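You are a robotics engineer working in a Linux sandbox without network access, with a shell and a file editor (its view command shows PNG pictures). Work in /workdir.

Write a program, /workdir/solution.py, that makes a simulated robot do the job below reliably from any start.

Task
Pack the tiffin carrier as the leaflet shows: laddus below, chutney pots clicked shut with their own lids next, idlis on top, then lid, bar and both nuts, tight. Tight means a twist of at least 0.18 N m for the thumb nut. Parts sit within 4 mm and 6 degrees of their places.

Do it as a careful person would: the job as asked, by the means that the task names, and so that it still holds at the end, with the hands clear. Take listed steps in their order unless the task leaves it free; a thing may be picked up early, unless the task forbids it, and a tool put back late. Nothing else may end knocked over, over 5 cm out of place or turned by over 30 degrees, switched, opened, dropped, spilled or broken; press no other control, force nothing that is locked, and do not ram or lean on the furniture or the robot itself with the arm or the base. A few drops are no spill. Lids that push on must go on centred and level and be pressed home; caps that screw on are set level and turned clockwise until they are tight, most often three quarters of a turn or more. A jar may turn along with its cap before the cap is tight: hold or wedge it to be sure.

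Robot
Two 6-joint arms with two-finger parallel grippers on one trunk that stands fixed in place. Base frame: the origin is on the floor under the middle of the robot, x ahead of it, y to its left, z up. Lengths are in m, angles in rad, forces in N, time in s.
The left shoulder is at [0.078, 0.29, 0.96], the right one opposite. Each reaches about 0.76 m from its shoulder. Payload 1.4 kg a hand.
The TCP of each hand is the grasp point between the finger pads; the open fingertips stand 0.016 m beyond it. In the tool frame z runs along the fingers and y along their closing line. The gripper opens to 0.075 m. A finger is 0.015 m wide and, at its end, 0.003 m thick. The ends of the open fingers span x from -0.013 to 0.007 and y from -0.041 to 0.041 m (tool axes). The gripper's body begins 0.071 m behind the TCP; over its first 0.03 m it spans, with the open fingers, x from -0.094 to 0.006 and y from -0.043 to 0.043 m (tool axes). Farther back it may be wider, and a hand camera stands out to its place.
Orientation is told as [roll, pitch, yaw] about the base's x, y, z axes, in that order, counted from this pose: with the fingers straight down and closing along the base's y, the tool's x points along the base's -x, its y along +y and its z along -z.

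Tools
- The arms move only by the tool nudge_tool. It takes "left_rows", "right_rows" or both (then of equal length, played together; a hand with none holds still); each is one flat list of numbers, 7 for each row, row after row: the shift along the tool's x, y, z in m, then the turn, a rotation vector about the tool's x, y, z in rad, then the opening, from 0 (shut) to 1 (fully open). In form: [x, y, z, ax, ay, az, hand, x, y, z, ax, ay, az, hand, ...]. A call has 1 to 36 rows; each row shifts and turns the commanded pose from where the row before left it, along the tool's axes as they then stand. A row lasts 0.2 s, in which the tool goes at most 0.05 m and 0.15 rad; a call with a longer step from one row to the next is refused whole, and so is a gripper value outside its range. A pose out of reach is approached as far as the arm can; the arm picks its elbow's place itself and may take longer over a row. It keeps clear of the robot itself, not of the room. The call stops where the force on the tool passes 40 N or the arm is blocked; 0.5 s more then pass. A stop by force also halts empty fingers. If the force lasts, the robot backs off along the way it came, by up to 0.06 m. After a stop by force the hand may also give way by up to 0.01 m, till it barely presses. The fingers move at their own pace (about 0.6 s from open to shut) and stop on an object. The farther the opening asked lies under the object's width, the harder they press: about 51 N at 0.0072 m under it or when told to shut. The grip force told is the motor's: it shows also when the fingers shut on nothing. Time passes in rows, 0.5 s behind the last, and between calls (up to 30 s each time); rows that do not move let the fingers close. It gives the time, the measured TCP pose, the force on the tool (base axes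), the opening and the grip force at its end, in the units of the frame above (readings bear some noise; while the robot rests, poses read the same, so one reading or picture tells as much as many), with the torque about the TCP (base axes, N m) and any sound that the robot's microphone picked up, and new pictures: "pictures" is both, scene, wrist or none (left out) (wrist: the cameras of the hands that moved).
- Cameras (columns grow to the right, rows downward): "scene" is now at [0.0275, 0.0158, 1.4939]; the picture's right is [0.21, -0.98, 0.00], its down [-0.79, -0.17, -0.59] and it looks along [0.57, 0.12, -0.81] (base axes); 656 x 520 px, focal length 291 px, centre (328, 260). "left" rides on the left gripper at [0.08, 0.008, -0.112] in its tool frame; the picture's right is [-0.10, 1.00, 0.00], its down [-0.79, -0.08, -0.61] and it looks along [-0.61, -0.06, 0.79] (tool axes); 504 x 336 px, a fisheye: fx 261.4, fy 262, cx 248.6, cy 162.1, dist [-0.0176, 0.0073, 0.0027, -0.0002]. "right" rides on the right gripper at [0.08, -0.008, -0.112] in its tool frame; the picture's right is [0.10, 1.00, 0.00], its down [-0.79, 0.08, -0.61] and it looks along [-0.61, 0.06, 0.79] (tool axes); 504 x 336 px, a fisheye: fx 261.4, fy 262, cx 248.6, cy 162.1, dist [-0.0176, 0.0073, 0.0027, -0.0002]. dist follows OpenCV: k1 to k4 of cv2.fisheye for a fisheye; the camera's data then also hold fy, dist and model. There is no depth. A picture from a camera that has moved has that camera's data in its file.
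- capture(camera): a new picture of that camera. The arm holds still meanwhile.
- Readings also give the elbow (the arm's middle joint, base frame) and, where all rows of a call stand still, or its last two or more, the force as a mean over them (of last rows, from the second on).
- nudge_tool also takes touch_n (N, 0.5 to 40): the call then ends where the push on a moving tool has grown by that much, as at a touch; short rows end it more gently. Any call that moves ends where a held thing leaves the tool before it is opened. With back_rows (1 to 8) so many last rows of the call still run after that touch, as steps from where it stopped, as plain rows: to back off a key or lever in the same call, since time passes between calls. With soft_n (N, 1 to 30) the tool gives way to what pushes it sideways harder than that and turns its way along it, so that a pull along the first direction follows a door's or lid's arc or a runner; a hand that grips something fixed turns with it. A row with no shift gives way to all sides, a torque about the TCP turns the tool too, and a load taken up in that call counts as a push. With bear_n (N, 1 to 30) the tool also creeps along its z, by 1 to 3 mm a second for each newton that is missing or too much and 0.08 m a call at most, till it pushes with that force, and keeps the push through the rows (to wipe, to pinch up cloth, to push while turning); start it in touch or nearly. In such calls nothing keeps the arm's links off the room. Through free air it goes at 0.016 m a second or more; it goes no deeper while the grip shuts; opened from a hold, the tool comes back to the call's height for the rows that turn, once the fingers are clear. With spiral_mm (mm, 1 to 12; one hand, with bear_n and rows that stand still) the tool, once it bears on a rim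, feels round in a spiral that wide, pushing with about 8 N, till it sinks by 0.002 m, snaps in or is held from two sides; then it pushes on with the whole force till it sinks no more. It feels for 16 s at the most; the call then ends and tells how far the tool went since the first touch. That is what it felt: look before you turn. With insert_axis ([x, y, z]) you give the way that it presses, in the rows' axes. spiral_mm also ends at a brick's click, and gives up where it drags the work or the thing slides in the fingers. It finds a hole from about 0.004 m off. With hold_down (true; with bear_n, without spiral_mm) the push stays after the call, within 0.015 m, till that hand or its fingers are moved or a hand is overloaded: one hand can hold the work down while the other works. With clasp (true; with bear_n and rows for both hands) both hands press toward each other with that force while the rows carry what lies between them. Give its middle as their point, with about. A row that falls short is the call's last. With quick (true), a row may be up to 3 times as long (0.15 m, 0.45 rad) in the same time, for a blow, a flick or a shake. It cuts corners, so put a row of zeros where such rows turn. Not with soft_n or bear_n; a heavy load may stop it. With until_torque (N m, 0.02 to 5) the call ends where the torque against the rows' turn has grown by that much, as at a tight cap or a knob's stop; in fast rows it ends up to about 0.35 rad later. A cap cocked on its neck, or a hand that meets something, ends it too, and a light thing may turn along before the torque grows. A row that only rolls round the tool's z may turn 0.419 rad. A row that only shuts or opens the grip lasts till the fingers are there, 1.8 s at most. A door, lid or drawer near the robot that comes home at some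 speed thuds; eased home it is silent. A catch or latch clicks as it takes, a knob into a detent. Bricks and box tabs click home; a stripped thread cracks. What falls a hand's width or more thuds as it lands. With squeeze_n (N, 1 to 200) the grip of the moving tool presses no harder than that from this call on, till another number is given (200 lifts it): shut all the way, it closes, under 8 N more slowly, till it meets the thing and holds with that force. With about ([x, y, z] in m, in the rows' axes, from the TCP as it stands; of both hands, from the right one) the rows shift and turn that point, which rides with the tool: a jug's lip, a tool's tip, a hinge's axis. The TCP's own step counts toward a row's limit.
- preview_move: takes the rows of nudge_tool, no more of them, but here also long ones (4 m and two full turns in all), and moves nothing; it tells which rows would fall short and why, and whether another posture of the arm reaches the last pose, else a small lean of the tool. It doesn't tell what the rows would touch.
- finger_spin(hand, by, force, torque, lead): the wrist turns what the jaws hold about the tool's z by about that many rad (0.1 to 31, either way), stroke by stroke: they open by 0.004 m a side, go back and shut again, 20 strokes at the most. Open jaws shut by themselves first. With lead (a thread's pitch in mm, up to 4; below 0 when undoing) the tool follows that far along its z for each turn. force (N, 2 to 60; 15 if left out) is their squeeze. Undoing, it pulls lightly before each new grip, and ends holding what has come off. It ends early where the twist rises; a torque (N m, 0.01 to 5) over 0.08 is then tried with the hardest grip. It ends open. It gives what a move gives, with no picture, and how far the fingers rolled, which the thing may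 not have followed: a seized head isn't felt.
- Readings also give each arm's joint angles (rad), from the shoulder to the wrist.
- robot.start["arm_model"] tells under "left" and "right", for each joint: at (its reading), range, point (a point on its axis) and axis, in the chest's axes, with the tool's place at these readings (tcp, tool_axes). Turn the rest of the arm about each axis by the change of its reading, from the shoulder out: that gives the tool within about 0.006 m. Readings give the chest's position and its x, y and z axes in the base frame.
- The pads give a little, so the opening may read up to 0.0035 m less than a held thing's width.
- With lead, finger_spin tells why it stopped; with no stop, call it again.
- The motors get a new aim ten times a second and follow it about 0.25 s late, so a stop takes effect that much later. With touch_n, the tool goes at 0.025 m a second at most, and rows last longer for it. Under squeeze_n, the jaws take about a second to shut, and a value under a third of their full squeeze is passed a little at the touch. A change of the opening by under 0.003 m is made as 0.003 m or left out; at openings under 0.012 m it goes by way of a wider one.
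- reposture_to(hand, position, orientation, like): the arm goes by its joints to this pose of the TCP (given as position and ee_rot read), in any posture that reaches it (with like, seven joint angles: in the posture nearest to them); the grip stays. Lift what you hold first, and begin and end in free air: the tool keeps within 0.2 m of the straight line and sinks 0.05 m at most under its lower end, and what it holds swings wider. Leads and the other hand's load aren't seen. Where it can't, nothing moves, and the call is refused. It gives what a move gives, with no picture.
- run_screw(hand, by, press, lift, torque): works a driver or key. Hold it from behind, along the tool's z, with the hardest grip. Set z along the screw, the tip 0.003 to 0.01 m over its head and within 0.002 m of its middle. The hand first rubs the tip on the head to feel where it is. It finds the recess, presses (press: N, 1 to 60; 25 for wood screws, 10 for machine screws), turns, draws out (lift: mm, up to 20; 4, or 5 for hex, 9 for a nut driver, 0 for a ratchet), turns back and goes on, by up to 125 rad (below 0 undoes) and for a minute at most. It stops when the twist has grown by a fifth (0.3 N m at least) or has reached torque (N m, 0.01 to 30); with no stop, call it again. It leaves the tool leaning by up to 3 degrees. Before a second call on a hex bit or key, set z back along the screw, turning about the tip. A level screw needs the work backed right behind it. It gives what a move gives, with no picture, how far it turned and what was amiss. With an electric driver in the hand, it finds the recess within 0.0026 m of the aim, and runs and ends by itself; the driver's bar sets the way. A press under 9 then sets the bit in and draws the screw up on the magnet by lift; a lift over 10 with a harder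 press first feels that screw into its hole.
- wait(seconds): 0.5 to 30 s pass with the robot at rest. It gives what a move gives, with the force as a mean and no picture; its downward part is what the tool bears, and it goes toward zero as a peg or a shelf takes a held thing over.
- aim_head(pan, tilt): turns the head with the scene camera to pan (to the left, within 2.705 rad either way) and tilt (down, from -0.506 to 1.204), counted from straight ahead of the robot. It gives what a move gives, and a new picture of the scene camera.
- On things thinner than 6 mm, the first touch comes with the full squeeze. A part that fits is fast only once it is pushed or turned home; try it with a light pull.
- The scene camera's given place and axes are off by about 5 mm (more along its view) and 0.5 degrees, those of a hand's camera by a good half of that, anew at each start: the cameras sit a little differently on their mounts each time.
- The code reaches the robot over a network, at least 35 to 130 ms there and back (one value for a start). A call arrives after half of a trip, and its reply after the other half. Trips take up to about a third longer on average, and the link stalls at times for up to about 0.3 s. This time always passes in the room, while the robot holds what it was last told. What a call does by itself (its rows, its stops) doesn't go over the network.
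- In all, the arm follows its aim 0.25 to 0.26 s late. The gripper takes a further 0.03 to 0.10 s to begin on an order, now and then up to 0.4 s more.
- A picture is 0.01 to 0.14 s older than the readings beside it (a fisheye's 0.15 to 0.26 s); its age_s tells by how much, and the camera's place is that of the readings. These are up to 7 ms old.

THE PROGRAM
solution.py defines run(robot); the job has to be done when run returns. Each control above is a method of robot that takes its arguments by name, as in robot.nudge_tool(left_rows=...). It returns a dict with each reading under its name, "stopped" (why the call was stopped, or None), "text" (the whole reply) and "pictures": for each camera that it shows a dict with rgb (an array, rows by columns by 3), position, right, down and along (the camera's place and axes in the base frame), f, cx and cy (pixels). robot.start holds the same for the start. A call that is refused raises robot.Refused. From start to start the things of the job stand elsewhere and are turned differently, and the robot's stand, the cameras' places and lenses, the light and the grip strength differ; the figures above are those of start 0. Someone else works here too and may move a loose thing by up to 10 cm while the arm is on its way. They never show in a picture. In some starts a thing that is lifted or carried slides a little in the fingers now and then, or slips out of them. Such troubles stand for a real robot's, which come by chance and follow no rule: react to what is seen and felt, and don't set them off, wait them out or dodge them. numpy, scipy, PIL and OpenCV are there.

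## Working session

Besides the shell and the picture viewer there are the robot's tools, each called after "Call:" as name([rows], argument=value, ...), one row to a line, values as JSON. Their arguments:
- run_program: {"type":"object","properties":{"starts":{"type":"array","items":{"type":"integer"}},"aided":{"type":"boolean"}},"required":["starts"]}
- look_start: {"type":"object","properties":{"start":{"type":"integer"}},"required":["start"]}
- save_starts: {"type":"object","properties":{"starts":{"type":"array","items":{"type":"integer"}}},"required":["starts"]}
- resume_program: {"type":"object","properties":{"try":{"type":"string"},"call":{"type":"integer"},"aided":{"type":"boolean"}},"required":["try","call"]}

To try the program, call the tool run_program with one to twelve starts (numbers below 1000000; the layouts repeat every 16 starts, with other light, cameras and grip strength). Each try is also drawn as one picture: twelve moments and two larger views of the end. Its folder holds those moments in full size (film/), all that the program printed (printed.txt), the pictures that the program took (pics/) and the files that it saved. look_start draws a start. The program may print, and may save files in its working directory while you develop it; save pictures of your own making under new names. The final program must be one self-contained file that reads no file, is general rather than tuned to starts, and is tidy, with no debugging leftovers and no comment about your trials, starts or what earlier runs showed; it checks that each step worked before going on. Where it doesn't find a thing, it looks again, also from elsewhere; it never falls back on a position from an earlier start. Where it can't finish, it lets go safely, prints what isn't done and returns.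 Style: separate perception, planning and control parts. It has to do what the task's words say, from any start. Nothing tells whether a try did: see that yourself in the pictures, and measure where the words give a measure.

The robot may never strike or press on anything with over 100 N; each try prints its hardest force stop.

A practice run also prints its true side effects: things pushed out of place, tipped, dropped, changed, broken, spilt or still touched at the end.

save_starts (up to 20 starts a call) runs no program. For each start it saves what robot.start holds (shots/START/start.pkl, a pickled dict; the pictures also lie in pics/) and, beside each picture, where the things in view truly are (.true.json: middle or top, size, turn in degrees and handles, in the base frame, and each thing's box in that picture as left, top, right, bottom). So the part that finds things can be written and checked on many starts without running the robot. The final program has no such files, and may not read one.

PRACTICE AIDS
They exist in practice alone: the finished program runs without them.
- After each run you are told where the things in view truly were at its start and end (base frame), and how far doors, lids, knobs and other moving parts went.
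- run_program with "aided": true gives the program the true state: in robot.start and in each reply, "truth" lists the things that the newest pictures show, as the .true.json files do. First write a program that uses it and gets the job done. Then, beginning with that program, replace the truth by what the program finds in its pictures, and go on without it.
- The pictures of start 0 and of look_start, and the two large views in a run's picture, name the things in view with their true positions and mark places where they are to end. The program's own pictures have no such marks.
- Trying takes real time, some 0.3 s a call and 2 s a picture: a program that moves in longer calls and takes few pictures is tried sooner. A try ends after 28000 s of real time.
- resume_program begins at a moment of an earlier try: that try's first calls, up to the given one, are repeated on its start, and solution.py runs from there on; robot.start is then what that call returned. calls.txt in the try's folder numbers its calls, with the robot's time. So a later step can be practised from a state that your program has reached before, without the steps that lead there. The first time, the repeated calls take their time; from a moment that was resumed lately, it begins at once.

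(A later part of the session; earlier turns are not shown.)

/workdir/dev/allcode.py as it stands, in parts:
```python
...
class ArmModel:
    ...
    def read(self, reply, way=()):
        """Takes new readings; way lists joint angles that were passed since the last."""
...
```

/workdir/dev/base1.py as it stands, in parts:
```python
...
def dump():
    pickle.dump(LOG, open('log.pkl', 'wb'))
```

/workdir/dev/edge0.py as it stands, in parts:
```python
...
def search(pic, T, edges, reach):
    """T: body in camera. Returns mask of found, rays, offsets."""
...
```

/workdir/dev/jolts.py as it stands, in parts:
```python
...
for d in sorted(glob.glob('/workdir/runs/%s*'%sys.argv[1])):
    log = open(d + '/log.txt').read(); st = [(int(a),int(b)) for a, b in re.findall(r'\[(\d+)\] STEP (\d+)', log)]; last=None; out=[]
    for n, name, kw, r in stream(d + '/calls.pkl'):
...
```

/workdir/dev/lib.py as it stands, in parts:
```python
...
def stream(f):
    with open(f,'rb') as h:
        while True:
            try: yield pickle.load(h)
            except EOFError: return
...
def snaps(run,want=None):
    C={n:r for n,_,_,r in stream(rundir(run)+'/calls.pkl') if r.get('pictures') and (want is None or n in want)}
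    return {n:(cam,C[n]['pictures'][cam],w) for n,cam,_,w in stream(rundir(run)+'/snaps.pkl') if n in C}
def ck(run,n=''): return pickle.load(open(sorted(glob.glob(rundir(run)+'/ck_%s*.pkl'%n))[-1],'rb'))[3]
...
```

Call:
run_program(starts=[45,48,56,61], aided=true)

```text
start 45: the program ran to its end; ended at 2173 s after 1089 calls; force stops 0; side effects: none; picture: runs/030_start45/film.png
truly, at the start (base frame, m): tiffin frame middle [0.445, 0.164, 0.831], turned 53.0 degrees; divided tin middle [0.364, 0.404, 0.768], turned -52.0 degrees; pot tin middle [0.521, 0.543, 0.768], turned -42.0 degrees; divided tin middle [0.516, 0.399, 0.768], turned -50.0 degrees; tiffin lid middle [0.369, 0.548, 0.753], turned -44.0 degrees; laddu middle [0.358, -0.014, 0.763], turned -90.0 degrees; idli middle [0.431, -0.014, 0.755], turned -90.0 degrees; laddu middle [0.358, -0.086, 0.763], turned -90.0 degrees; idli middle [0.431, -0.086, 0.755], turned -90.0 degrees; laddu middle [0.359, -0.158, 0.763], turned -90.0 degrees; idli middle [0.432, -0.158, 0.755], turned -90.0 degrees; laddu middle [0.359, -0.23, 0.763], turned -90.0 degrees; idli middle [0.432, -0.23, 0.755], turned -90.0 degrees; chutney pot middle [0.504, -0.014, 0.757], turned -90.0 degrees; chutney pot middle [0.505, -0.23, 0.757], turned -90.0 degrees; carrying bar middle [0.577, -0.072, 0.772], turned -90.0 degrees
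truly, at the end (base frame, m): tiffin frame middle [0.32, 0.118, 0.831], turned -35.0 degrees; divided tin middle [0.32, 0.118, 0.773], turned -35.0 degrees; pot tin middle [0.32, 0.118, 0.818], turned -35.0 degrees; divided tin middle [0.32, 0.118, 0.863], turned -34.0 degrees; tiffin lid middle [0.321, 0.117, 0.893], turned -35.0 degrees; carrying bar middle [0.32, 0.118, 0.919], turned -36.0 degrees; thumb nut middle [0.377, 0.079, 0.916], turned -77.0 degrees; thumb nut middle [0.264, 0.158, 0.916], turned -140.0 degrees; purple parts tray middle [0.443, 0.474, 0.748], turned -92.0 degrees; purple parts tray middle [0.468, -0.122, 0.748], turned -90.0 degrees
[270] the green pot has been moved
ALL DONE
frame [320. 118.] -35.0| tin(0,0,z9,y0) tin(0,0,z54,y0) tin(0,0,z99,y1) lid(1,-0,z144,y0) bar(0,0,z151,y-1) nut(69,1,z167,y-42) nut(-69,1,z167,y75)
calls 1089 clock 2173.0 real 2725 cpu 116

start 48: the program ran to its end; ended at 2205 s after 1119 calls; force stops 0; side effects: none; picture: runs/030_start48/film.png
truly, at the start (base frame, m): tiffin frame middle [0.545, 0.166, 0.831], turned -90.0 degrees; divided tin middle [0.475, 0.415, 0.768], turned -49.0 degrees; pot tin middle [0.625, 0.561, 0.768], turned -39.0 degrees; divided tin middle [0.627, 0.417, 0.768], turned -47.0 degrees; tiffin lid middle [0.473, 0.559, 0.753], turned -41.0 degrees; laddu middle [0.437, -0.033, 0.763], turned -95.0 degrees; idli middle [0.51, -0.04, 0.755], turned -95.0 degrees; laddu middle [0.431, -0.105, 0.763], turned -95.0 degrees; idli middle [0.503, -0.111, 0.755], turned -95.0 degrees; laddu middle [0.424, -0.177, 0.763], turned -95.0 degrees; idli middle [0.497, -0.183, 0.755], turned -95.0 degrees; laddu middle [0.418, -0.248, 0.763], turned -95.0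 degrees; idli middle [0.49, -0.255, 0.755], turned -95.0 degrees; chutney pot middle [0.582, -0.046, 0.757], turned -95.0 degrees; chutney pot middle [0.563, -0.261, 0.757], turned -95.0 degrees; carrying bar middle [0.65, -0.111, 0.772], turned -95.0 degrees
truly, at the end (base frame, m): tiffin frame middle [0.403, 0.09, 0.831], turned -47.0 degrees; divided tin middle [0.404, 0.09, 0.773], turned -48.0 degrees; pot tin middle [0.403, 0.089, 0.818], turned -47.0 degrees; divided tin middle [0.403, 0.089, 0.863], turned -47.0 degrees; tiffin lid middle [0.403, 0.089, 0.893], turned -48.0 degrees; carrying bar middle [0.403, 0.09, 0.919], turned -48.0 degrees; thumb nut middle [0.357, 0.141, 0.916], turned -141.0 degrees; thumb nut middle [0.45, 0.039, 0.916], turned -71.0 degrees; purple parts tray middle [0.537, -0.151, 0.748], turned -95.0 degrees
[444] the idli does not get to its place
ALL DONE
frame [403.  90.] -47.0| tin(1,1,z9,y-1) tin(1,-1,z54,y0) tin(1,-1,z99,y0) lid(1,-1,z144,y-1) bar(0,0,z151,y-1) nut(-69,1,z167,y86) nut(69,-0,z167,y-24)
calls 1119 clock 2204.7 real 2715 cpu 112

start 56: the program ran to its end; ended at 2214 s after 1058 calls; force stops 0; side effects: none; picture: runs/030_start56/film.png
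truly, at the start (base frame, m): tiffin frame middle [0.57, 0.011, 0.831], turned -111.0 degrees; divided tin middle [0.441, 0.267, 0.768], turned -52.0 degrees; pot tin middle [0.597, 0.406, 0.768], turned -42.0 degrees; divided tin middle [0.593, 0.262, 0.768], turned -50.0 degrees; tiffin lid middle [0.445, 0.411, 0.753], turned -44.0 degrees; laddu middle [0.41, -0.155, 0.763], turned -95.0 degrees; idli middle [0.482, -0.161, 0.755], turned -95.0 degrees; laddu middle [0.404, -0.227, 0.763], turned -95.0 degrees; idli middle [0.476, -0.233, 0.755], turned -95.0 degrees; laddu middle [0.398, -0.298, 0.763], turned -95.0 degrees; idli middle [0.47, -0.305, 0.755], turned -95.0 degrees; laddu middle [0.391, -0.37, 0.763], turned -95.0 degrees; idli middle [0.464, -0.376, 0.755], turned -95.0 degrees; chutney pot middle [0.555, -0.167, 0.757], turned -95.0 degrees; chutney pot middle [0.537, -0.382, 0.757], turned -95.0 degrees; carrying bar middle [0.623, -0.231, 0.772], turned -95.0 degrees
truly, at the end (base frame, m): tiffin frame middle [0.365, -0.027, 0.831], turned -46.0 degrees; divided tin middle [0.365, -0.028, 0.773], turned -46.0 degrees; pot tin middle [0.365, -0.028, 0.818], turned -46.0 degrees; divided tin middle [0.365, -0.027, 0.863], turned -46.0 degrees; tiffin lid middle [0.365, -0.027, 0.893], turned -45.0 degrees; carrying bar middle [0.365, -0.026, 0.919], turned -46.0 degrees; thumb nut middle [0.316, 0.022, 0.916], turned 25.0 degrees; thumb nut middle [0.413, -0.077, 0.916], turned 149.0 degrees; purple parts tray middle [0.51, -0.272, 0.748], turned -95.0 degrees
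[161] the divided tin does not go onto the rods
[347] the red pot does not go all the way down
ALL DONE
frame [365. -27.] -46.0| tin(1,-1,z9,y0) tin(1,-1,z54,y0) tin(0,0,z99,y0) lid(0,0,z144,y1) bar(-1,1,z151,y0) nut(-69,-1,z167,y71) nut(69,-0,z167,y15)
calls 1058 clock 2213.8 real 2743 cpu 132

start 61: the program ran to its end; ended at 2095 s after 1038 calls; force stops 0; side effects: none; picture: runs/030_start61/film.png
truly, at the start (base frame, m): tiffin frame middle [0.445, 0.164, 0.831], turned 53.0 degrees; divided tin middle [0.364, 0.404, 0.768], turned -52.0 degrees; pot tin middle [0.521, 0.543, 0.768], turned -42.0 degrees; divided tin middle [0.516, 0.399, 0.768], turned -50.0 degrees; tiffin lid middle [0.369, 0.548, 0.753], turned -44.0 degrees; laddu middle [0.358, -0.015, 0.763], turned -90.0 degrees; idli middle [0.431, -0.014, 0.755], turned -90.0 degrees; laddu middle [0.358, -0.087, 0.763], turned -90.0 degrees; idli middle [0.431, -0.086, 0.755], turned -90.0 degrees; laddu middle [0.358, -0.159, 0.763], turned -90.0 degrees; idli middle [0.431, -0.158, 0.755], turned -90.0 degrees; laddu middle [0.359, -0.231, 0.763], turned -90.0 degrees; idli middle [0.432, -0.23, 0.755], turned -90.0 degrees; chutney pot middle [0.504, -0.014, 0.757], turned -90.0 degrees; chutney pot middle [0.505, -0.23, 0.757], turned -90.0 degrees; carrying bar middle [0.577, -0.072, 0.772], turned -90.0 degrees
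truly, at the end (base frame, m): tiffin frame middle [0.318, 0.12, 0.831], turned -33.0 degrees; divided tin middle [0.318, 0.12, 0.773], turned -33.0 degrees; pot tin middle [0.318, 0.12, 0.818], turned -33.0 degrees; divided tin middle [0.318, 0.119, 0.863], turned -33.0 degrees; tiffin lid middle [0.318, 0.12, 0.893], turned -34.0 degrees; carrying bar middle [0.318, 0.12, 0.919], turned -34.0 degrees; thumb nut middle [0.26, 0.158, 0.916], turned -31.0 degrees; thumb nut middle [0.376, 0.082, 0.916], turned -180.0 degrees; purple parts tray middle [0.443, 0.474, 0.748], turned -92.0 degrees; purple parts tray middle [0.468, -0.122, 0.748], turned -90.0 degrees
ALL DONE
frame [318. 120.] -33.0| tin(0,0,z9,y0) tin(0,0,z54,y0) tin(1,-1,z99,y0) lid(0,0,z144,y-1) bar(0,0,z151,y-1) nut(-69,0,z167,y2) nut(69,-0,z167,y33)
calls 1038 clock 2095.2 real 2577 cpu 109
```

```bash
cd /workdir; for s in 45 48 56 61; do echo == $s; grep -h "DIP nut\|STEP 2[23]\|LOCATE" runs/030_start$s/log.txt | cut -c1-90 | paste - - | head -12; done; echo; grep -h "DIP\|STEP 5\|STEP 10\|does not" runs/030_start56/log.txt | head -16| cut -c1-120
```

```text
== 45
[90]   LOCATE frame	[606] STEP 22 putting on a nut
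[618]   LOCATE lid	[640]   DIP nut [-0.1  0.2 -6.2] frame seen 0.90
[736] STEP 23 putting on a nut	[758]   LOCATE lid
[768]   DIP nut [ 0.4 -0.3 -0.5] frame seen 0.75	[775]   DIP nut [-0.6 -0.5 -0.7] frame seen 0.65
[793]   DIP nut [-1.1  0.8 -0.6] frame seen 0.75	[801]   DIP nut [ 2.3 -0.4 -0.6] frame seen 0.70
[810]   DIP nut [-2.2 -0.5 -0.8] frame seen 0.75	[818]   DIP nut [ 1.2  0.9 -0.5] frame seen 0.75
[829]   DIP nut [-2.7  0.6 -0.9] frame seen 0.60	[838]   DIP nut [-0.2  0.1 -0.9] frame seen 0.85
[843]   DIP nut [ 2.4  0.7 -1. ] frame seen 0.95	[857]   DIP nut [ 3.7 -0.3 -8.7] frame seen 0.70
== 48
[77]   LOCATE frame	[580] STEP 22 putting on a nut
[592]   LOCATE lid	[602]   DIP nut [ 0.2 -0.2 -0.8] frame seen 1.00
[625]   DIP nut [ 1.  -0.4 -0.3] frame seen 1.00	[641]   DIP nut [-1.  -0.7 -7.9] frame seen 0.97
[770] STEP 23 putting on a nut	[795]   DIP nut [ 0.5 -0.4  0.3] frame seen 0.90
[809]   DIP nut [-1.5  0.  -7.9] frame seen 0.90	[988]   LOCATE lid
== 56
[96]   LOCATE frame	[631] STEP 22 putting on a nut
[643]   LOCATE lid	[657]   DIP nut [-0.   0.7 -7.3] frame seen 0.85
[752] STEP 23 putting on a nut	[769]   LOCATE lid
[782]   DIP nut [-0.   0.2 -8. ] frame seen 0.85	
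== 61
[74]   LOCATE frame	[548] STEP 22 putting on a nut
[559]   LOCATE lid	[577]   DIP nut [ 0.1 -0.3 -8.1] frame seen 0.95
[680] STEP 23 putting on a nut	[700]   LOCATE lid
[718]   DIP nut [ 0.7 -0.  -3.6] frame seen 0.70	[728]   DIP nut [-1.  -0.5  0.7] frame seen 0.65
[744]   DIP nut [ 1.   0.4 -0.1] frame seen 0.65	[765]   DIP nut [-0.4  0.6  0.8] frame seen 0.79
[778]   DIP nut [-2.  -0.5  0.8] frame seen 0.65	[793]   DIP nut [ 2.5  0.5 -6.9] frame seen 0.85

[98] STEP 5 the bottom tin
[128]   DIP divided tin [ 0.6  1.  -1.9] frame seen 1.00
[140]   DIP divided tin [-0.9  0.1 -1.1] frame seen 1.00
[150]   DIP divided tin [ 1.8 -0.2 -1.1] frame seen 0.96
[159]   DIP divided tin [-2.8 -0.4 -0. ] frame unseen 0.92
[161] the divided tin does not go onto the rods
[172]   DIP divided tin [-1.7  0.5 -8. ] frame seen 0.97
[273] STEP 10 the pot tin
[299]   DIP pot tin [-1.8 -0.4 -6.6] frame unseen 1.00
[347] the red pot does not go all the way down
[381]   DIP green pot lid [ 0.3  0.4 -0.7] frame unseen 0.00
[412]   DIP red pot lid [ 0.8 -0.5  0.8] frame seen 0.76
[451]   DIP divided tin [-0.6 -0.  -2.2] frame unseen 0.91
[458]   DIP divided tin [ 2.1 -0.4 -0.1] frame unseen 1.00
[466]   DIP divided tin [-3.7 -0.9 -6.7] frame unseen 1.00
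[588]   DIP lid [-0.6 -0.4 -8.7] frame unseen 0.00
```

```bash
cd /workdir; sed -n '/STEP 5 /,/STEP 6 /p' runs/030_start56/log.txt | grep -v pulse\ | cut -c1-190 | head -70
```

```text
[98] STEP 5 the bottom tin
[99]   move r 21 [ 212. -301. 1001.] err [ 2.1 -0.7  1.1] 0.7deg dq [-2. -2. -5. -5.  3.  1.] bend 1.72 F [2.3, -0.6, 1.8] w 21.6
[100]   move l 22 [460. 316. 823.] err [ 0.  -0.1  0.2] 0.3deg dq [-1.  3. -7.  7. -3. -0.] bend 1.26 F [1.5, 1.8, -0.5] w 26.0
[102] look l cam 0.6mm 0.18deg tra:100 tra:92 fra:95(0.7,0.8) lad:100 pot:95 div:86 lid:98
[102]   settle True 0 pulses [ 0.6  0.4  0.   3.2 -6.3 -0.8] -> [ 0.6  0.4  0.   3.2 -6.3 -0.8]
[103]   move l 7 [460. 317. 788.] err [ 0.3  0.2 -0.3] 0.2deg dq [ 0. -1.  3. -5.  2. -0.] bend 1.32 F [-2.3, -0.1, 0.0] w 26.0
[103]   settle True 0 pulses [-0.2 -0.2 -0.7 -1.9  2.8  0.1] -> [-0.2 -0.2 -0.7 -1.9  2.8  0.1]
[104] look l cam 0.6mm 0.06deg fra:83 idl:100 lad:100 pot:85 div:63 lid:100
[106]   move l 7 [461. 318. 824.] err [0.8 1.1 0.9] 0.2deg dq [-3. -1. -3.  1.  0. -0.] bend 1.27 F [4.7, -0.1, -0.7] w 4.2
[107] look l cam 0.3mm 0.07deg tra:100 tra:100 fra:95 lad:100 pot:91 div:90 div:83(3.0,2.6) lid:100
[109]   move l 35 [303. -14. 947.] err [-0.8  0.2 -2.4] 0.4deg dq [ 2.  4.  4. -1.  2.  3.] bend 0.89 F [1.3, -0.3, 0.0] w 3.6
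[110] look l cam 0.6mm 0.14deg tra:96 fra:85 div:86 div:73(0.4,2.7)
[111]   move l 20 [413.  95. 949.] err [ 0.2  0.2 -0.5] 0.4deg dq [ -0.   9. -12.  10.  -0.  -3.] bend 0.77 F [-1.1, 0.6, -1.4] w 3.6
[112] look l cam 0.4mm 0.17deg tra:100 fra:82 idl:100 lad:88 pot:88 div:92 div:82(0.8,0.5) lid:100
[113]   move l 12 [379.  24. 941.] err [-0.4  0.1 -0.1] 0.2deg dq [ 1.  2. -4.  4.  0. -1.] bend 0.68 F [-1.1, 1.2, -2.8] w 3.6
[114] look l cam 0.1mm 0.15deg tra:100 fra:90 lad:100 div:88 div:73(0.4,0.3)
[114]   settle True 0 pulses [ 0.4 -0.   0.2  3.4 -6.  -4.8] -> [ 0.4 -0.   0.2  3.4 -6.  -4.8]
[115]   move l 4 [380.  23. 930.] err [ 0.9 -0.6 -1.3] 0.3deg dq [ -0.  -0.   6. -10.  -1.  -3.] bend 0.75 F [1.2, 0.1, -1.1] w 3.6
[116] look l cam 0.4mm 0.17deg tra:100 fra:100 lad:93 idl:100 div:91 div:75(0.2,0.4)
[124]   settle True 8 pulses [-0.5  0.2  1.2 -1.1  8.3 12.2] -> [-0.4  0.5  0.  -0.3 19.9  0.2]
[125] look l cam 0.5mm 0.12deg tra:100 fra:100 lad:87 idl:100 div:88 div:78(0.1,0.2)
[126]   settle True 1 pulses [-1.   0.3 -0.1 -1.6 19.3 -0.3] -> [-0.4 -0.   0.6 -3.2 16.9 -0.2]
[127] look l cam 0.3mm 0.04deg tra:100 fra:100 lad:94 idl:100 div:90 div:79(0.1,0.1)
[128]   move l 7 [380.  24. 926.] err [ 0.4 -0.1  6.3] 0.8deg dq [ -0. -16.   0.   1.   1.   0.] bend 0.78 F [-7.5, 7.3, -4.3] w 3.6
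[128]   DIP divided tin [ 0.6  1.  -1.9] frame seen 1.00
[129] look l cam 0.2mm 0.03deg tra:100 fra:97 lad:88 idl:100 bar!33 div:91 div:73(0.2,0.1)
[130]   move l 8 [380.  23. 932.] err [ 0.1 -0.1 -4.9] 0.6deg dq [ 0. 13. -2. -0.  0.  0.] bend 0.77 F [1.2, -0.6, -2.9] w 3.6
[131]   move l 3 [377.  25. 930.] err [-0.4  0.8 -0.7] 0.5deg dq [ 2. -5. 10. -6.  7. -2.] bend 0.79 F [1.7, -0.7, -0.9] w 3.6
[132] look l cam 0.3mm 0.14deg tra:100 fra:96 lad:97 idl:100 div:90 div:76(0.3,0.1)
[138]   settle True 6 pulses [ 0.5 -1.1  1.4 -8.2  4.3  5.1] -> [-0.4  0.2  1.4 -5.8  0.4 -0.3]
[139] look l cam 0.3mm 0.07deg tra:100 fra:100 lad:81 idl:100 div:90 div:71(0.2,0.2)
[140]   move l 7 [378.  24. 926.] err [ 1.1 -0.8  7.1] 1.1deg dq [  0. -17.  -1.  -2.   0.   0.] bend 0.77 F [-1.5, -0.1, 0.0] w 3.6
[140]   DIP divided tin [-0.9  0.1 -1.1] frame seen 1.00
[141] look l cam 0.3mm 0.03deg tra:100 fra:96 lad:97 idl:100 div:87 div:68(0.6,0.6)
[142]   move l 8 [379.  23. 937.] err [ 0.3 -0.2 -0.5] 0.0deg dq [ 0.  2. -2. -0.  0. -0.] bend 0.77 F [5.4, -5.2, 0.6] w 3.6
[143]   move l 4 [380.  23. 931.] err [-0.7  1.2  0.1] 0.4deg dq [-1.  1. -2.  7. -1. -4.] bend 0.73 F [1.2, -2.6, -0.1] w 3.6
[144] look l cam 0.1mm 0.08deg tra:100 fra:100 lad:84 idl:100 bar!24 div:87 div:77(0.4,0.3)
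[146]   settle True 2 pulses [ 1.3 -1.5  0.3 -8.7 -4.1  8.4] -> [-0.3  0.5  0.  -1.   1.8  1.8]
[147] look l cam 0.1mm 0.10deg tra:100 fra:96 lad:87 idl:100 div:87 div:78(0.2,0.2)
[148]   settle True 1 pulses [-0.4  0.7 -0.1  2.  -2.4  0.8] -> [-0.3 -0.  -0.   0.6 -4.4  0.6]
[149] look l cam 0.1mm 0.03deg tra:100 fra:96 lad:81 idl:100 div:87 div:74(0.2,0.1)
[150]   move l 8 [381.  23. 926.] err [-0.1 -0.2  7.1] 0.9deg dq [  1. -17.  -0.   2.   0.   1.] bend 0.73 F [-2.3, 2.3, -0.9] w 3.6
[150]   DIP divided tin [ 1.8 -0.2 -1.1] frame seen 0.96
[151] look l cam 0.3mm 0.03deg tra:100 fra:100 lad:84 idl:100 div:87 div:74(0.6,0.6)
[152]   move l 8 [381.  22. 936.] err [ 0.   0.1 -1.6] 0.3deg dq [-0.  5. -2.  1. -0. -1.] bend 0.73 F [-5.8, 4.4, -5.1] w 3.6
[153]   move l 4 [379.  25. 932.] err [2.  0.5 0.7] 0.3deg dq [-4.  2. -6.  0. -1. -2.] bend 0.77 F [3.8, -4.1, 0.9] w 3.6
[154] look l cam 0.3mm 0.10deg tra:100 fra:100 lad:88 idl:100 div:90 div:67(0.7,0.7)
[155]   settle True 1 pulses [-1.7 -0.1 -0.2 -3.6 10.9 -4.6] -> [ 0.2 -0.3  0.4 -1.4  3.1  4.5]
[156] look l cam 0.2mm 0.07deg tra:100 fra:96 lad:94 idl:100 div:89 div:72(0.3,0.2)
[157]   settle True 1 pulses [ 0.3 -0.2  0.7 -2.5  0.9  9.4] -> [ 0.  -0.2  0.8 -4.5  1.6  4.9]
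[158] look l cam 0.1mm 0.02deg tra:100 lad:100 idl:100 div:89 div:75(0.1,0.2)
[159]   move l 7 [376.  25. 927.] err [ 0.  -1.1  8.1] 1.2deg dq [  1. -20.   1.  -1.  -2.  -1.] bend 0.78 F [-2.4, 1.6, -0.8] w 3.6
[159]   DIP divided tin [-2.8 -0.4 -0. ] frame unseen 0.92
[160] look l cam 0.6mm 0.07deg tra:100 fra:96 lad:94 idl:97 div:89 div:79(0.4,0.3)
[161]   move l 8 [378.  24. 939.] err [0.3 0.1 0.1] 0.1deg dq [-0.  1. -2.  1.  1.  1.] bend 0.78 F [2.9, -2.1, 1.2] w 3.6
[161] the divided tin does not go onto the rods
[162]   move l 3 [376.  25. 940.] err [-0.8  1.1 -2.5] 0.3deg dq [-0. -1. 11. -5.  1. -0.] bend 0.77 F [-4.7, 4.6, -5.2] w 3.6
[163]   move l 15 [308. -16. 950.] err [-2.2  0.3 -1. ] 0.4deg dq [ 2. -3. 10. -2. -4.  0.] bend 0.83 F [-2.9, 3.4, -4.2] w 3.6
[164] look l cam 0.2mm 0.07deg tra:100 fra:97 div:86 div:74(0.6,0.4)
[165]   move l 19 [419.  94. 952.] err [0.4 1.5 1.3] 0.3deg dq [-3. -8.  8. -5.  2. -1.] bend 0.71 F [-3.0, 2.6, -3.2] w 3.6
[166] look l cam 0.9mm 0.29deg tra:100 fra:83 lad:84 pot:90 div:91 div:72(0.7,0.4)
[167]   move l 12 [377.  24. 940.] err [-1.1  0.2 -1.2] 0.4deg dq [-0.  1.  4.  0. -4. -2.] bend 0.68 F [-5.9, 4.9, -5.7] w 3.6
[168] look l cam 0.5mm 0.25deg tra:100 fra:94 lad:96 idl:100 div:91 div:73(0.4,0.5)
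[169]   settle True 1 pulses [  2.3   1.7   0.6   8.7 -14.9   6.3] -> [ 0.3  0.1  0.9  1.4 -5.3  6.1]
[170]   move l 4 [378.  24. 931.] err [-0.1 -0.1  0.2] 0.2deg dq [ 1.  1. -3.  2.  2. -1.] bend 0.75 F [-2.1, 1.0, -3.4] w 3.6
[171] look l cam 0.4mm 0.06deg tra:100 fra:97 lad:100 idl:100 div:89 div:69(0.3,0.3)
[172]   move l 8 [378.  25. 920.] err [ 0.1 -0.1  0.5] 0.1deg dq [-0. -1.  0. -0. -0.  0.] bend 0.75 F [0.9, -0.8, -2.1] w 3.6
[172]   DIP divided tin [-1.7  0.5 -8. ] frame seen 0.97
[173] look l cam 0.5mm 0.06deg tra:100 fra:90 lad:84 idl:100 greC:100 bar:55 div:89 div:88(0.3,0.1)
[174]   move l 22 [379.  24. 804.] err [ 0.6 -0.   1.2] 0.3deg dq [ 0. -1. -3.  3.  2. -5.] bend 1.10 F [2.9, -3.6, -0.7] w 3.6
```

```bash
cd /workdir; cat dev/nz.py; cat dev/nutview.py; cat dev/nutplay2.py; grep -n "look r" runs/030_start45/log.txt | sed -n '/\[75[0-9]\]/,/\[86[0-9]\]/p' | cut -c1-140 | head -40
```

```text
# usage: nz.py cols half size side z run:call:call  zoom at one rod at height z (mm); raw without dots if half<0
exec(open('/workdir/dev/oz.py').read().split("if __name__")[0])
ims=[]; cols,half,size,side,z=[float(a) for a in sys.argv[1:6]]
for spec in sys.argv[6:]:
    run,*ns=spec.split(':'); ns=list(map(int,ns)); S=snaps(run,ns)
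    for n in ns:
        cam,shot,w=S[n]; p=w.develop(cam,shot); w.observe(p,2)
        im=zoom_at(w,p,apply(w.all(Frame)[0].pose,[side*ROD_X,0,z/1e3]),abs(half)/1e3,int(size),dots=half>0); cv2.putText(im,'%d'%n,(5,18),0,.55,(0,255,255),2); ims.append(im)
tile(ims,int(cols))
exec(open('/workdir/dev/oz.py').read().split("if __name__")[0])
ims=[]
for spec in sys.argv[1:]:
    name,*ns=spec.split(':'); ns=list(map(int,ns))
    run, w, seq = pickle.load(open('/tmp/ep_%s.pkl'%name, 'rb')); frame = w.all(Frame)[0]; nut = [t for t in w.all(Nut) if t.holder][0]
    frame.part = StackedFrame(); w.loosen([frame], np.array([.0006, .0006, .0004, 0, 0, .006]))
    for n, shot, arms, dip in seq:
        if n>max(ns): break
        for h, a in w.arms.items(): a.q, a.side, a.opening = arms[h]
        p = w.develop('right', shot); w.observe(p, 2)
        if n in ns:
            P=apply(w.where(nut),[0,0,-.008]); p.rgb=255*(np.clip(p.rgb,0,255)/255)**1.1
            im=zoom_at(w,p,P,.030,490); cv2.putText(im,'%s %d'%(name,n),(5,18),0,.55,(0,255,255),2); ims.append(im)
tile(ims,3)
exec(open('/workdir/dev/lib.py').read())
import copy
def play(f, rods, touch, verbose=False):
    run, w, seq = pickle.load(open(f, 'rb')); frame = w.all(Frame)[0]; nut = [t for t in w.all(Nut) if t.holder][0]; out = []
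    nut.pose = nut.pose @ pose(p=[0, 0, -.0011]); w.loosen([nut], np.array([.001, .001, .001, .01, .01, 0]))
    if rods: frame.part = StackedFrame(); w.loosen([frame], np.array([.0006, .0006, .0004, 0, 0, .006]))
    def off():
        N = w.where(nut)[:3, 3]; rod = min(apply(frame.pose, [[ROD_X, 0, ROD_TOP], [-ROD_X, 0, ROD_TOP]]), key=lambda p: np.linalg.norm((p - N)[:2])); c = hand_coordinates(w.arms['right'].tool()); d = (N - rod) * 1e3
        return np.array([d @ heading(c[5]), d @ heading(c[5] + np.pi / 2), d[2]])
    for n, shot, arms, dip in seq:
        for h, a in w.arms.items(): a.q, a.side, a.opening = arms[h]
        pre = off(); p = w.develop('right', shot); w.observe(p, 2); post = off()
        if dip and touch and post[2] > -3.5: w.rest_on(nut, frame, ROD_TOP)
        if dip: out.append((n, pre, off()))
        if verbose: print(n, 'D' if dip else ' ', pre, post, off(), ' '.join('%s %s %.2f' % (t, t.sight, t.share) for t in w.things if t.sight != 'unseen' and (t.packed or t.holder)))
    return out
def one(f):
    res = [play(f, *k) for k in ((0, 1), (1, 0), (1, 1))]
    if res[0][-1][2][2] > -4: return
    return f[8:-4] + ' n %2d ' % len(res[0]) + ' | '.join('%5.1f %5.1f %5.1f' % tuple(r[-1][1]) for r in res) + '  near misses %s' % [int(sum(np.hypot(*x[2][:2]) < .6 for x in r[:-1])) for r in res] + ' first z %.1f' % res[1][0][2][2]
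if __name__ == '__main__':
  if len(sys.argv) > 1: play('/tmp/ep_%s.pkl' % sys.argv[1], 1, 1, True)
  else:
    for line in multiprocessing.Pool(2).imap(one, [f for f in sorted(glob.glob('/tmp/ep_*')) if '022_start7' not in f]):
        if line: print(line)
839:[753] look r cam 0.5mm 0.11deg tra:78 nut:61 nut!0
841:[756] look r cam 0.2mm 0.04deg tra:82 bar!0 nut:84(0.4,0.2)
843:[758] look r cam 0.1mm 0.08deg tra:100 fra:80(1.8,0.2) bar:76(1.7,0.1) nut:95(0.1,0.6)
846:[760] look r cam 0.9mm 0.11deg tra:100 tra:100 fra:90 bar:65 nut:81(0.2,0.4) nut:76 lid:66
848:[762] look r cam 0.4mm 0.08deg tra:100 fra:75 bar:78 nut:95(0.1,0.3)
851:[764] look r cam 0.3mm 0.05deg tra:100 fra:70(0.8,0.1) bar:81 nut:95(0.1,0.1)
855:[767] look r cam 0.1mm 0.04deg tra:100 fra:75 bar:89 nut:95(0.1,0.2)
858:[769] look r cam 0.4mm 0.06deg tra:100 bar:83 nut:88(0.1,0.1)
861:[772] look r cam 0.5mm 0.07deg tra:100 fra:90 bar:89 nut:98(0.0,0.1)
864:[774] look r cam 0.1mm 0.03deg tra:100 fra:65 bar:84 nut:98(0.0,0.1)
867:[776] look r cam 0.3mm 0.03deg tra:100 bar:89 nut:88(0.1,0.1)
870:[779] look r cam 0.2mm 0.03deg tra:100 fra:80 bar:87 nut:98(0.0,0.0)
873:[781] look r cam 0.1mm 0.02deg tra:100 fra:80 bar:87 nut:98(0.0,0.0)
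885:[792] look r cam 0.3mm 0.06deg tra:100 fra:75 bar:89 nut:100(0.0,0.0)
888:[794] look r cam 0.1mm 0.04deg tra:100 bar!0 nut:81(0.1,0.1)
891:[797] look r cam 0.6mm 0.08deg tra:100 fra:80 bar:78 nut:93(0.0,0.0)
895:[800] look r cam 0.3mm 0.03deg tra:100 fra:70 bar:81 nut:95(0.0,0.0)
898:[802] look r cam 0.2mm 0.02deg tra:100 bar:86 nut:86(0.0,0.0)
901:[805] look r cam 0.2mm 0.05deg tra:100 fra:85 bar:84 nut:100(0.0,0.0)
906:[809] look r cam 0.1mm 0.02deg tra:100 fra:75 bar:87 nut:100(0.0,0.0)
909:[811] look r cam 0.1mm 0.04deg tra:100 bar!0 nut:84(0.0,0.0)
912:[814] look r cam 0.8mm 0.07deg tra:100 fra:70 bar:87 nut:93(0.0,0.0)
916:[817] look r cam 0.2mm 0.04deg tra:100 fra:75 bar:84 nut:95(0.0,0.0)
919:[819] look r cam 0.1mm 0.06deg tra:100 bar!0 nut:88(0.0,0.0)
922:[822] look r cam 0.2mm 0.03deg tra:100 fra:80 bar:88 nut:100(0.0,0.0)
926:[825] look r cam 0.4mm 0.07deg tra:100 fra:80 bar:86 nut:95(0.0,0.0)
929:[827] look r cam 0.2mm 0.03deg tra:100 fra:60 bar:89 nut:95(0.0,0.0)
934:[830] look r cam 0.1mm 0.05deg tra:100 bar!0 nut:84(0.0,0.0)
937:[833] look r cam 0.4mm 0.04deg tra:100 fra:70 bar:81 nut:95(0.0,0.0)
942:[837] look r cam 0.5mm 0.05deg tra:100 fra:85 bar:87 nut:98(0.0,0.0)
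945:[839] look r cam 0.1mm 0.04deg tra:100 bar!0 nut:84(0.0,0.0)
948:[842] look r cam 0.1mm 0.04deg tra:100 fra:95 bar:84 nut:93(0.0,0.0)
951:[844] look r cam 0.4mm 0.03deg tra:100 bar:83 nut:81(0.0,0.0)
954:[847] look r cam 0.1mm 0.04deg tra:100 fra:80 bar:86 nut:95(0.0,0.0)
960:[852] look r cam 0.2mm 0.06deg tra:100 fra:95 bar:81 nut:100(0.0,0.0)
965:[856] look r cam 0.2mm 0.04deg tra:100 fra:70 bar:78 nut:93(0.0,0.0)
968:[858] look r cam 0.1mm 0.08deg tra:100 bar!0 nut:63(0.0,0.0)
1063:[992] look r cam 0.5mm 0.19deg tra:100 bar!0(2.4,0.0) nut:56(2.4,0.0) nut:76(2.4,0.0) lid:76(2.4,0.0)
1065:[994] look r cam 0.2mm 0.02deg bar!0(1.6,0.2) nut:65(1.6,0.2) nut:72(1.6,0.2) lid:61(1.6,0.2)
1072:[1053] look r cam 0.5mm 0.11deg tra:100 bar!0(1.9,1.9) nut!34(1.9,1.9) nut:54(3.7,1.9) lid:62(1.4,2.0)
```

```bash
cd /workdir; export OMP_NUM_THREADS=1 OPENBLAS_NUM_THREADS=1; cat dev/oz.py | head -20; python3 dev/nz.py 4 16 370 -1 176 030_start45:758:760:762:856 030_start61:699:703:717:792; cp dev/v.png /tmp/a.png;  python3 dev/nz.py 4 -16 370 -1 176 030_start45:758:760:762:856; python3 -c "
import cv2,numpy as np
a=cv2.imread('/tmp/a.png'); b=cv2.imread('/workdir/dev/v.png'); cv2.imwrite('/workdir/dev/v.png',np.vstack([b,a]))"
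```

```text
# usage: oz.py cols half(mm at the point) size run:call,call:what   zoom on rod tips (raw left, overlay dots)
exec(open('/workdir/dev/lib.py').read())
def zoom_at(w,p,P,half,size,things=None,dots=True):
    C=inverse(w.camera(p)); c=p.pixel(apply(C,P)); h=half*p.focal[0]/np.linalg.norm(apply(C,P)); s=size/(2*h)
    im=(255*(np.clip(p.rgb[...,::-1],0,255)/255.)**.7).astype(np.uint8)
    im=cv2.warpAffine(im,np.array([[s,0,size/2-s*c[0]],[0,s,size/2-s*c[1]]]),(size,size),flags=cv2.INTER_CUBIC)
    for t in (things or w.things) if dots else []:
        if t.covered: continue
        T=w.where(t); sh=w.shown(p,t.part,T,[t]); T=C@T; X=joined(t.part.outline(inverse(T)[:3,3]))[0][sh]
        for a in p.pixel(apply(T,X)): cv2.circle(im,tuple(np.round(((a-c)*s+size/2)*16).astype(int)),20,(0,255,255) if isinstance(t.part,Frame) else (0,255,0),-1,cv2.LINE_AA,shift=4)
    return cv2.rotate(im,cv2.ROTATE_180) if p.camera!='scene' else im
if __name__=='__main__':
  ims=[]
  for spec in sys.argv[4:]:
    run,*ns=spec.split(':'); ns=list(map(int,ns)); S=snaps(run,ns)
    for n in ns:
        cam,shot,w=S[n]; p=w.develop(cam,shot); w.observe(p,2)
        for s in (1,-1):
            im=zoom_at(w,p,apply(w.all(Frame)[0].pose,[s*ROD_X,0,ROD_TOP-.004]),float(sys.argv[2])/1e3,int(sys.argv[3])); cv2.putText(im,'%d'%n,(5,18),0,.55,(0,255,255),2); ims.append(im)
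  tile(ims,int(sys.argv[1]))Traceback (most recent call last):
  File "/workdir/dev/nz.py", line 7, in <module>
    cam,shot,w=S[n]; p=w.develop(cam,shot); w.observe(p,2)
               ~^^^
KeyError: 699
Traceback (most recent call last):
  File "<string>", line 3, in <module>
    a=cv2.imread('/tmp/a.png'); b=cv2.imread('/workdir/dev/v.png'); cv2.imwrite('/workdir/dev/v.png',np.vstack([b,a]))
                                                                                                     ~~~~~~~~~^^^^^^^
ValueError: all the input array dimensions except for the concatenation axis must match exactly, but along dimension 1, the array at index 0 has size 1480 and the array at index 1 has size 1512
```

```bash
cd /workdir; export OMP_NUM_THREADS=1 OPENBLAS_NUM_THREADS=1; cp dev/v.png /tmp/b.png; sed -n '/STEP 23/,/STEP 24/p' runs/030_start61/log.txt | grep "look r" | cut -c1-110 | head -8;  python3 dev/nz.py 4 16 370 -1 176 030_start45:758:760:762:856; python3 -c "
import cv2,numpy as np
a=cv2.imread('/workdir/dev/v.png'); b=cv2.imread('/tmp/b.png'); cv2.imwrite('/workdir/dev/v.png',np.vstack([b,a]))"
```

```text
[688] look r cam 0.7mm 0.02deg tra:100 nut:87
[694] look r cam 0.7mm 0.05deg tra:100 nut:78
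[697] look r cam 0.2mm 0.04deg tra:100 nut:81(0.3,0.2)
[700] look r cam 0.1mm 0.07deg tra:100 fra:85 bar:74(0.7,0.1) nut:93(0.2,0.1)
[702] look r cam 0.3mm 0.13deg tra:100 bar:62 nut:87 nut:86(0.1,0.2) lid:79
[704] look r cam 0.3mm 0.10deg tra:100 fra:60 bar:82 nut:93(0.0,0.0)
[706] look r cam 0.2mm 0.05deg tra:100 fra:85 bar:86 nut:98(0.1,0.2)
[711] look r cam 0.2mm 0.04deg tra:100 fra:55 bar:79 nut:98(0.0,0.2)
```

View /workdir/dev/v.png

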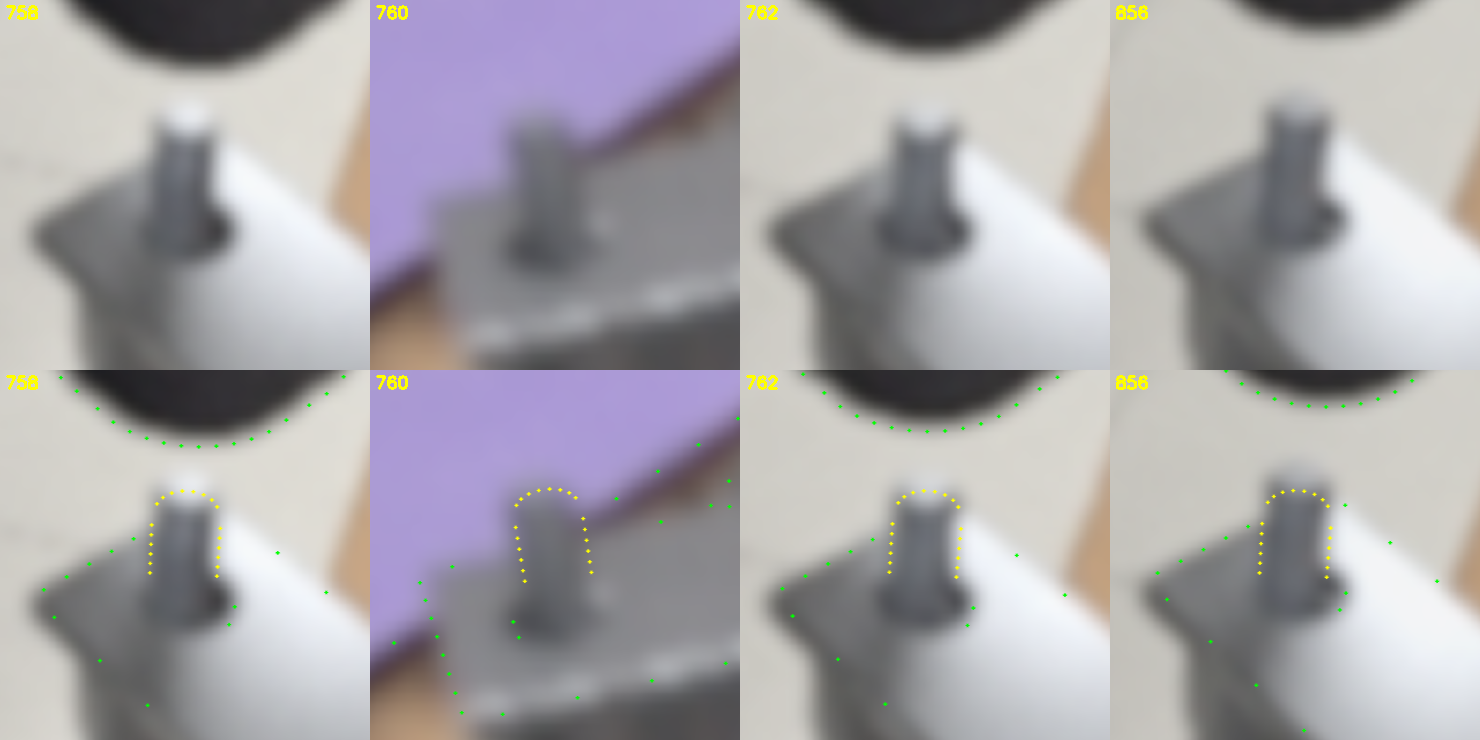

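```bash
cd /workdir; cat > dev/dips.py <<'E'
import sys,glob,re,numpy as np
for d in sorted(sum([glob.glob('/workdir/runs/%s*'%a) for a in sys.argv[1:]],[])):
    out={}; step=None
    for l in open(d+'/log.txt'):
        m=re.search(r'STEP (\d+)',l)
        if m: step=int(m[1])
        m=re.search(r'DIP (.*) \[(.*)\]',l)
        if m and 'pot lid' not in m[1]: out.setdefault(step,[]).append(list(map(float,m[2].split())))
    print(d[-11:].replace('_start',':'),' '.join('%d:%dx(%.1f,%.1f)'%(s,len(v),*v[-1][:2]) for s,v in out.items()))
E
python3 dev/dips.py 027 028 030
```

```text
027:17 5:1x(-1.6,2.1)
027:18 5:1x(-1.7,-0.6) 10:2x(0.3,-0.5) 15:1x(-1.9,-1.4) 20:1x(-0.8,0.2) 21:1x(-0.4,-0.3) 22:1x(-0.3,-0.5) 23:1x(0.2,0.4)
027:19 5:1x(-1.4,-0.5) 10:2x(1.0,-0.6) 15:5x(-0.6,-0.7) 20:1x(-0.8,1.2) 21:1x(-0.3,0.8) 22:3x(1.2,0.2) 23:1x(0.2,0.4)
027:20 5:1x(0.2,0.8) 10:2x(-0.3,-0.9) 15:5x(-0.6,-0.8) 20:1x(-0.3,-0.1) 21:1x(-0.2,-0.6) 22:1x(-0.4,0.2) 23:1x(0.1,-0.0)
027:21 5:1x(-1.4,0.5) 10:1x(-2.0,-0.6) 15:1x(-1.6,-0.0) 20:1x(-0.3,-0.4) 21:1x(0.3,-0.5) 22:1x(-0.1,-0.8) 23:1x(0.5,0.2)
027:23 5:1x(-1.6,0.9) 10:1x(-2.8,0.0) 15:1x(-1.7,-0.2) 20:1x(-0.6,0.5) 21:1x(0.4,-0.4) 22:1x(0.8,0.6) 23:1x(0.1,-0.0)
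027:24 5:1x(-1.4,1.4) 10:2x(-0.1,-0.8) 15:1x(-1.1,-0.4) 20:1x(0.2,-1.1) 21:1x(1.1,0.2) 22:1x(1.1,-0.8) 23:1x(0.1,1.2)
027:32 5:1x(-0.7,-0.0) 10:1x(-0.5,0.2) 15:1x(-1.4,-0.2) 20:1x(-0.1,-0.5) 21:5x(-0.2,-0.4) 22:1x(-1.0,-0.0) 23:2x(-0.6,0.0)
028:33 5:1x(-2.0,0.5) 10:1x(-2.2,1.0) 15:1x(-2.4,1.9) 20:1x(-0.6,-1.0) 21:1x(0.3,-0.4) 22:2x(0.2,-0.2) 23:1x(0.9,0.2)
028:34 5:1x(-1.4,0.0) 10:1x(-1.4,-0.1) 15:1x(-2.3,-0.5) 20:1x(-0.9,-0.4) 21:1x(0.4,1.0) 22:1x(-0.1,-0.4) 23:1x(0.7,0.2)
028:35 5:1x(-1.2,0.1) 10:1x(-1.4,-0.6) 15:1x(-0.9,-0.3) 20:1x(-0.3,0.6) 21:1x(-0.2,-0.8) 22:1x(1.2,0.4) 23:1x(0.3,-0.9)
028:36 5:1x(-2.4,-0.2) 10:1x(-1.9,-0.4) 15:1x(-0.7,-0.5) 20:1x(-1.0,-0.1) 21:1x(0.3,0.2) 22:1x(-0.3,-0.0) 23:10x(3.0,-0.3)
028:37 5:1x(-1.7,0.2) 10:1x(-1.3,-0.1) 15:1x(-0.6,-0.7) 20:1x(-0.9,-0.3) 21:1x(-0.5,0.5) 22:1x(0.8,-0.5) 23:1x(0.6,1.2)
028:38 5:1x(-0.5,-0.3) 10:1x(-0.9,0.4) 15:1x(-1.2,0.1) 20:1x(-1.0,0.1) 21:1x(0.2,-0.4) 22:2x(-0.8,-0.1) 23:1x(0.2,-0.6)
028:39 5:1x(-1.1,0.4) 10:1x(-2.1,0.6) 15:1x(-3.0,0.3) 20:1x(-0.6,-0.2) 21:2x(0.1,-0.1) 22:1x(-0.2,0.5) 23:1x(-0.8,0.6)
028:40 5:1x(-0.6,1.0) 10:1x(-1.1,-0.5) 15:2x(-4.0,-1.2) 20:1x(-0.7,0.5) 21:1x(1.0,-0.6) 22:1x(1.2,-0.3) 23:2x(0.2,0.1)
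028:41 5:1x(-2.3,-0.1) 10:1x(-1.9,1.0) 15:3x(-3.9,-0.1) 20:1x(-0.7,0.1) 21:1x(0.2,-0.7) 22:1x(0.4,-0.5) 23:1x(-0.2,-0.3)
028:42 
028:43 5:1x(-1.5,0.2) 10:1x(-2.0,0.9) 15:1x(-1.7,0.3) 20:1x(-1.0,-0.1) 21:1x(-0.2,-0.5) 22:1x(0.3,0.0) 23:1x(-0.4,0.3)
028:44 5:1x(-1.4,0.2)
030:45 5:1x(-1.9,0.2) 10:1x(0.0,-0.1) 15:1x(-3.1,0.7) 20:1x(0.4,0.1) 21:1x(0.2,-0.9) 22:1x(-0.1,0.2) 23:10x(3.7,-0.3)
030:48 5:1x(-1.1,0.4) 10:1x(0.2,1.4) 15:1x(-1.7,0.2) 20:1x(-0.6,0.4) 21:1x(0.3,0.6) 22:3x(-1.0,-0.7) 23:2x(-1.5,0.0)
030:56 5:5x(-1.7,0.5) 10:1x(-1.8,-0.4) 15:3x(-3.7,-0.9) 20:1x(-0.6,-0.4) 21:1x(0.9,-0.2) 22:1x(-0.0,0.7) 23:1x(-0.0,0.2)
030:61 5:1x(-2.7,1.0) 10:1x(-2.1,-0.7) 15:1x(-2.5,0.0) 20:1x(-0.9,0.3) 21:1x(0.1,-0.1) 22:1x(0.1,-0.3) 23:6x(2.5,0.5)
```

```bash
cd /workdir; export OMP_NUM_THREADS=1 OPENBLAS_NUM_THREADS=1; cat > dev/nutep.py <<'E'
exec(open('/workdir/dev/lib.py').read())
import re,os
os.makedirs('/tmp/ne',exist_ok=True)
for d in sorted(sum([glob.glob('/workdir/runs/%s*'%a) for a in sys.argv[1:]],[])):
    log=open(d+'/log.txt').read(); st={int(b):int(a) for a,b in re.findall(r'\[(\d+)\] STEP (\d+)',log)}
    if 24 not in st: continue
    dips=[int(a) for a in re.findall(r'\[(\d+)\]   DIP nut',log)]
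    C={n:r['pictures']['right'] for n,_,_,r in stream(d+'/calls.pkl') if n>st[22] and 'right' in (r.get('pictures') or {})}
    S=[(n,w) for n,cam,_,w in stream(d+'/snaps.pkl') if n in C and cam=='right' and n<=dips[-1]+1]
    for s in (22,23):
        D=[n for n in dips if st[s]<n<st[s+1]]
        seq=[(n,w) for n,w in S if st[s]<n<=D[-1]+1 and any(t.holder for t in w.things)]
        pickle.dump((seq[0][1],[(n,C[n],{h:(a.q,a.side,a.opening) for h,a in w.arms.items()},n-1 in D) for n,w in seq]),open('/tmp/ne/%s_%d.pkl'%(d[-11:].replace('_start','_'),s),'wb'))
E
time python3 dev/nutep.py 027 028 030; ls /tmp/ne | wc -l
```

```text
42
real	0m6.457s
user	0m3.055s
sys	0m2.793s
```

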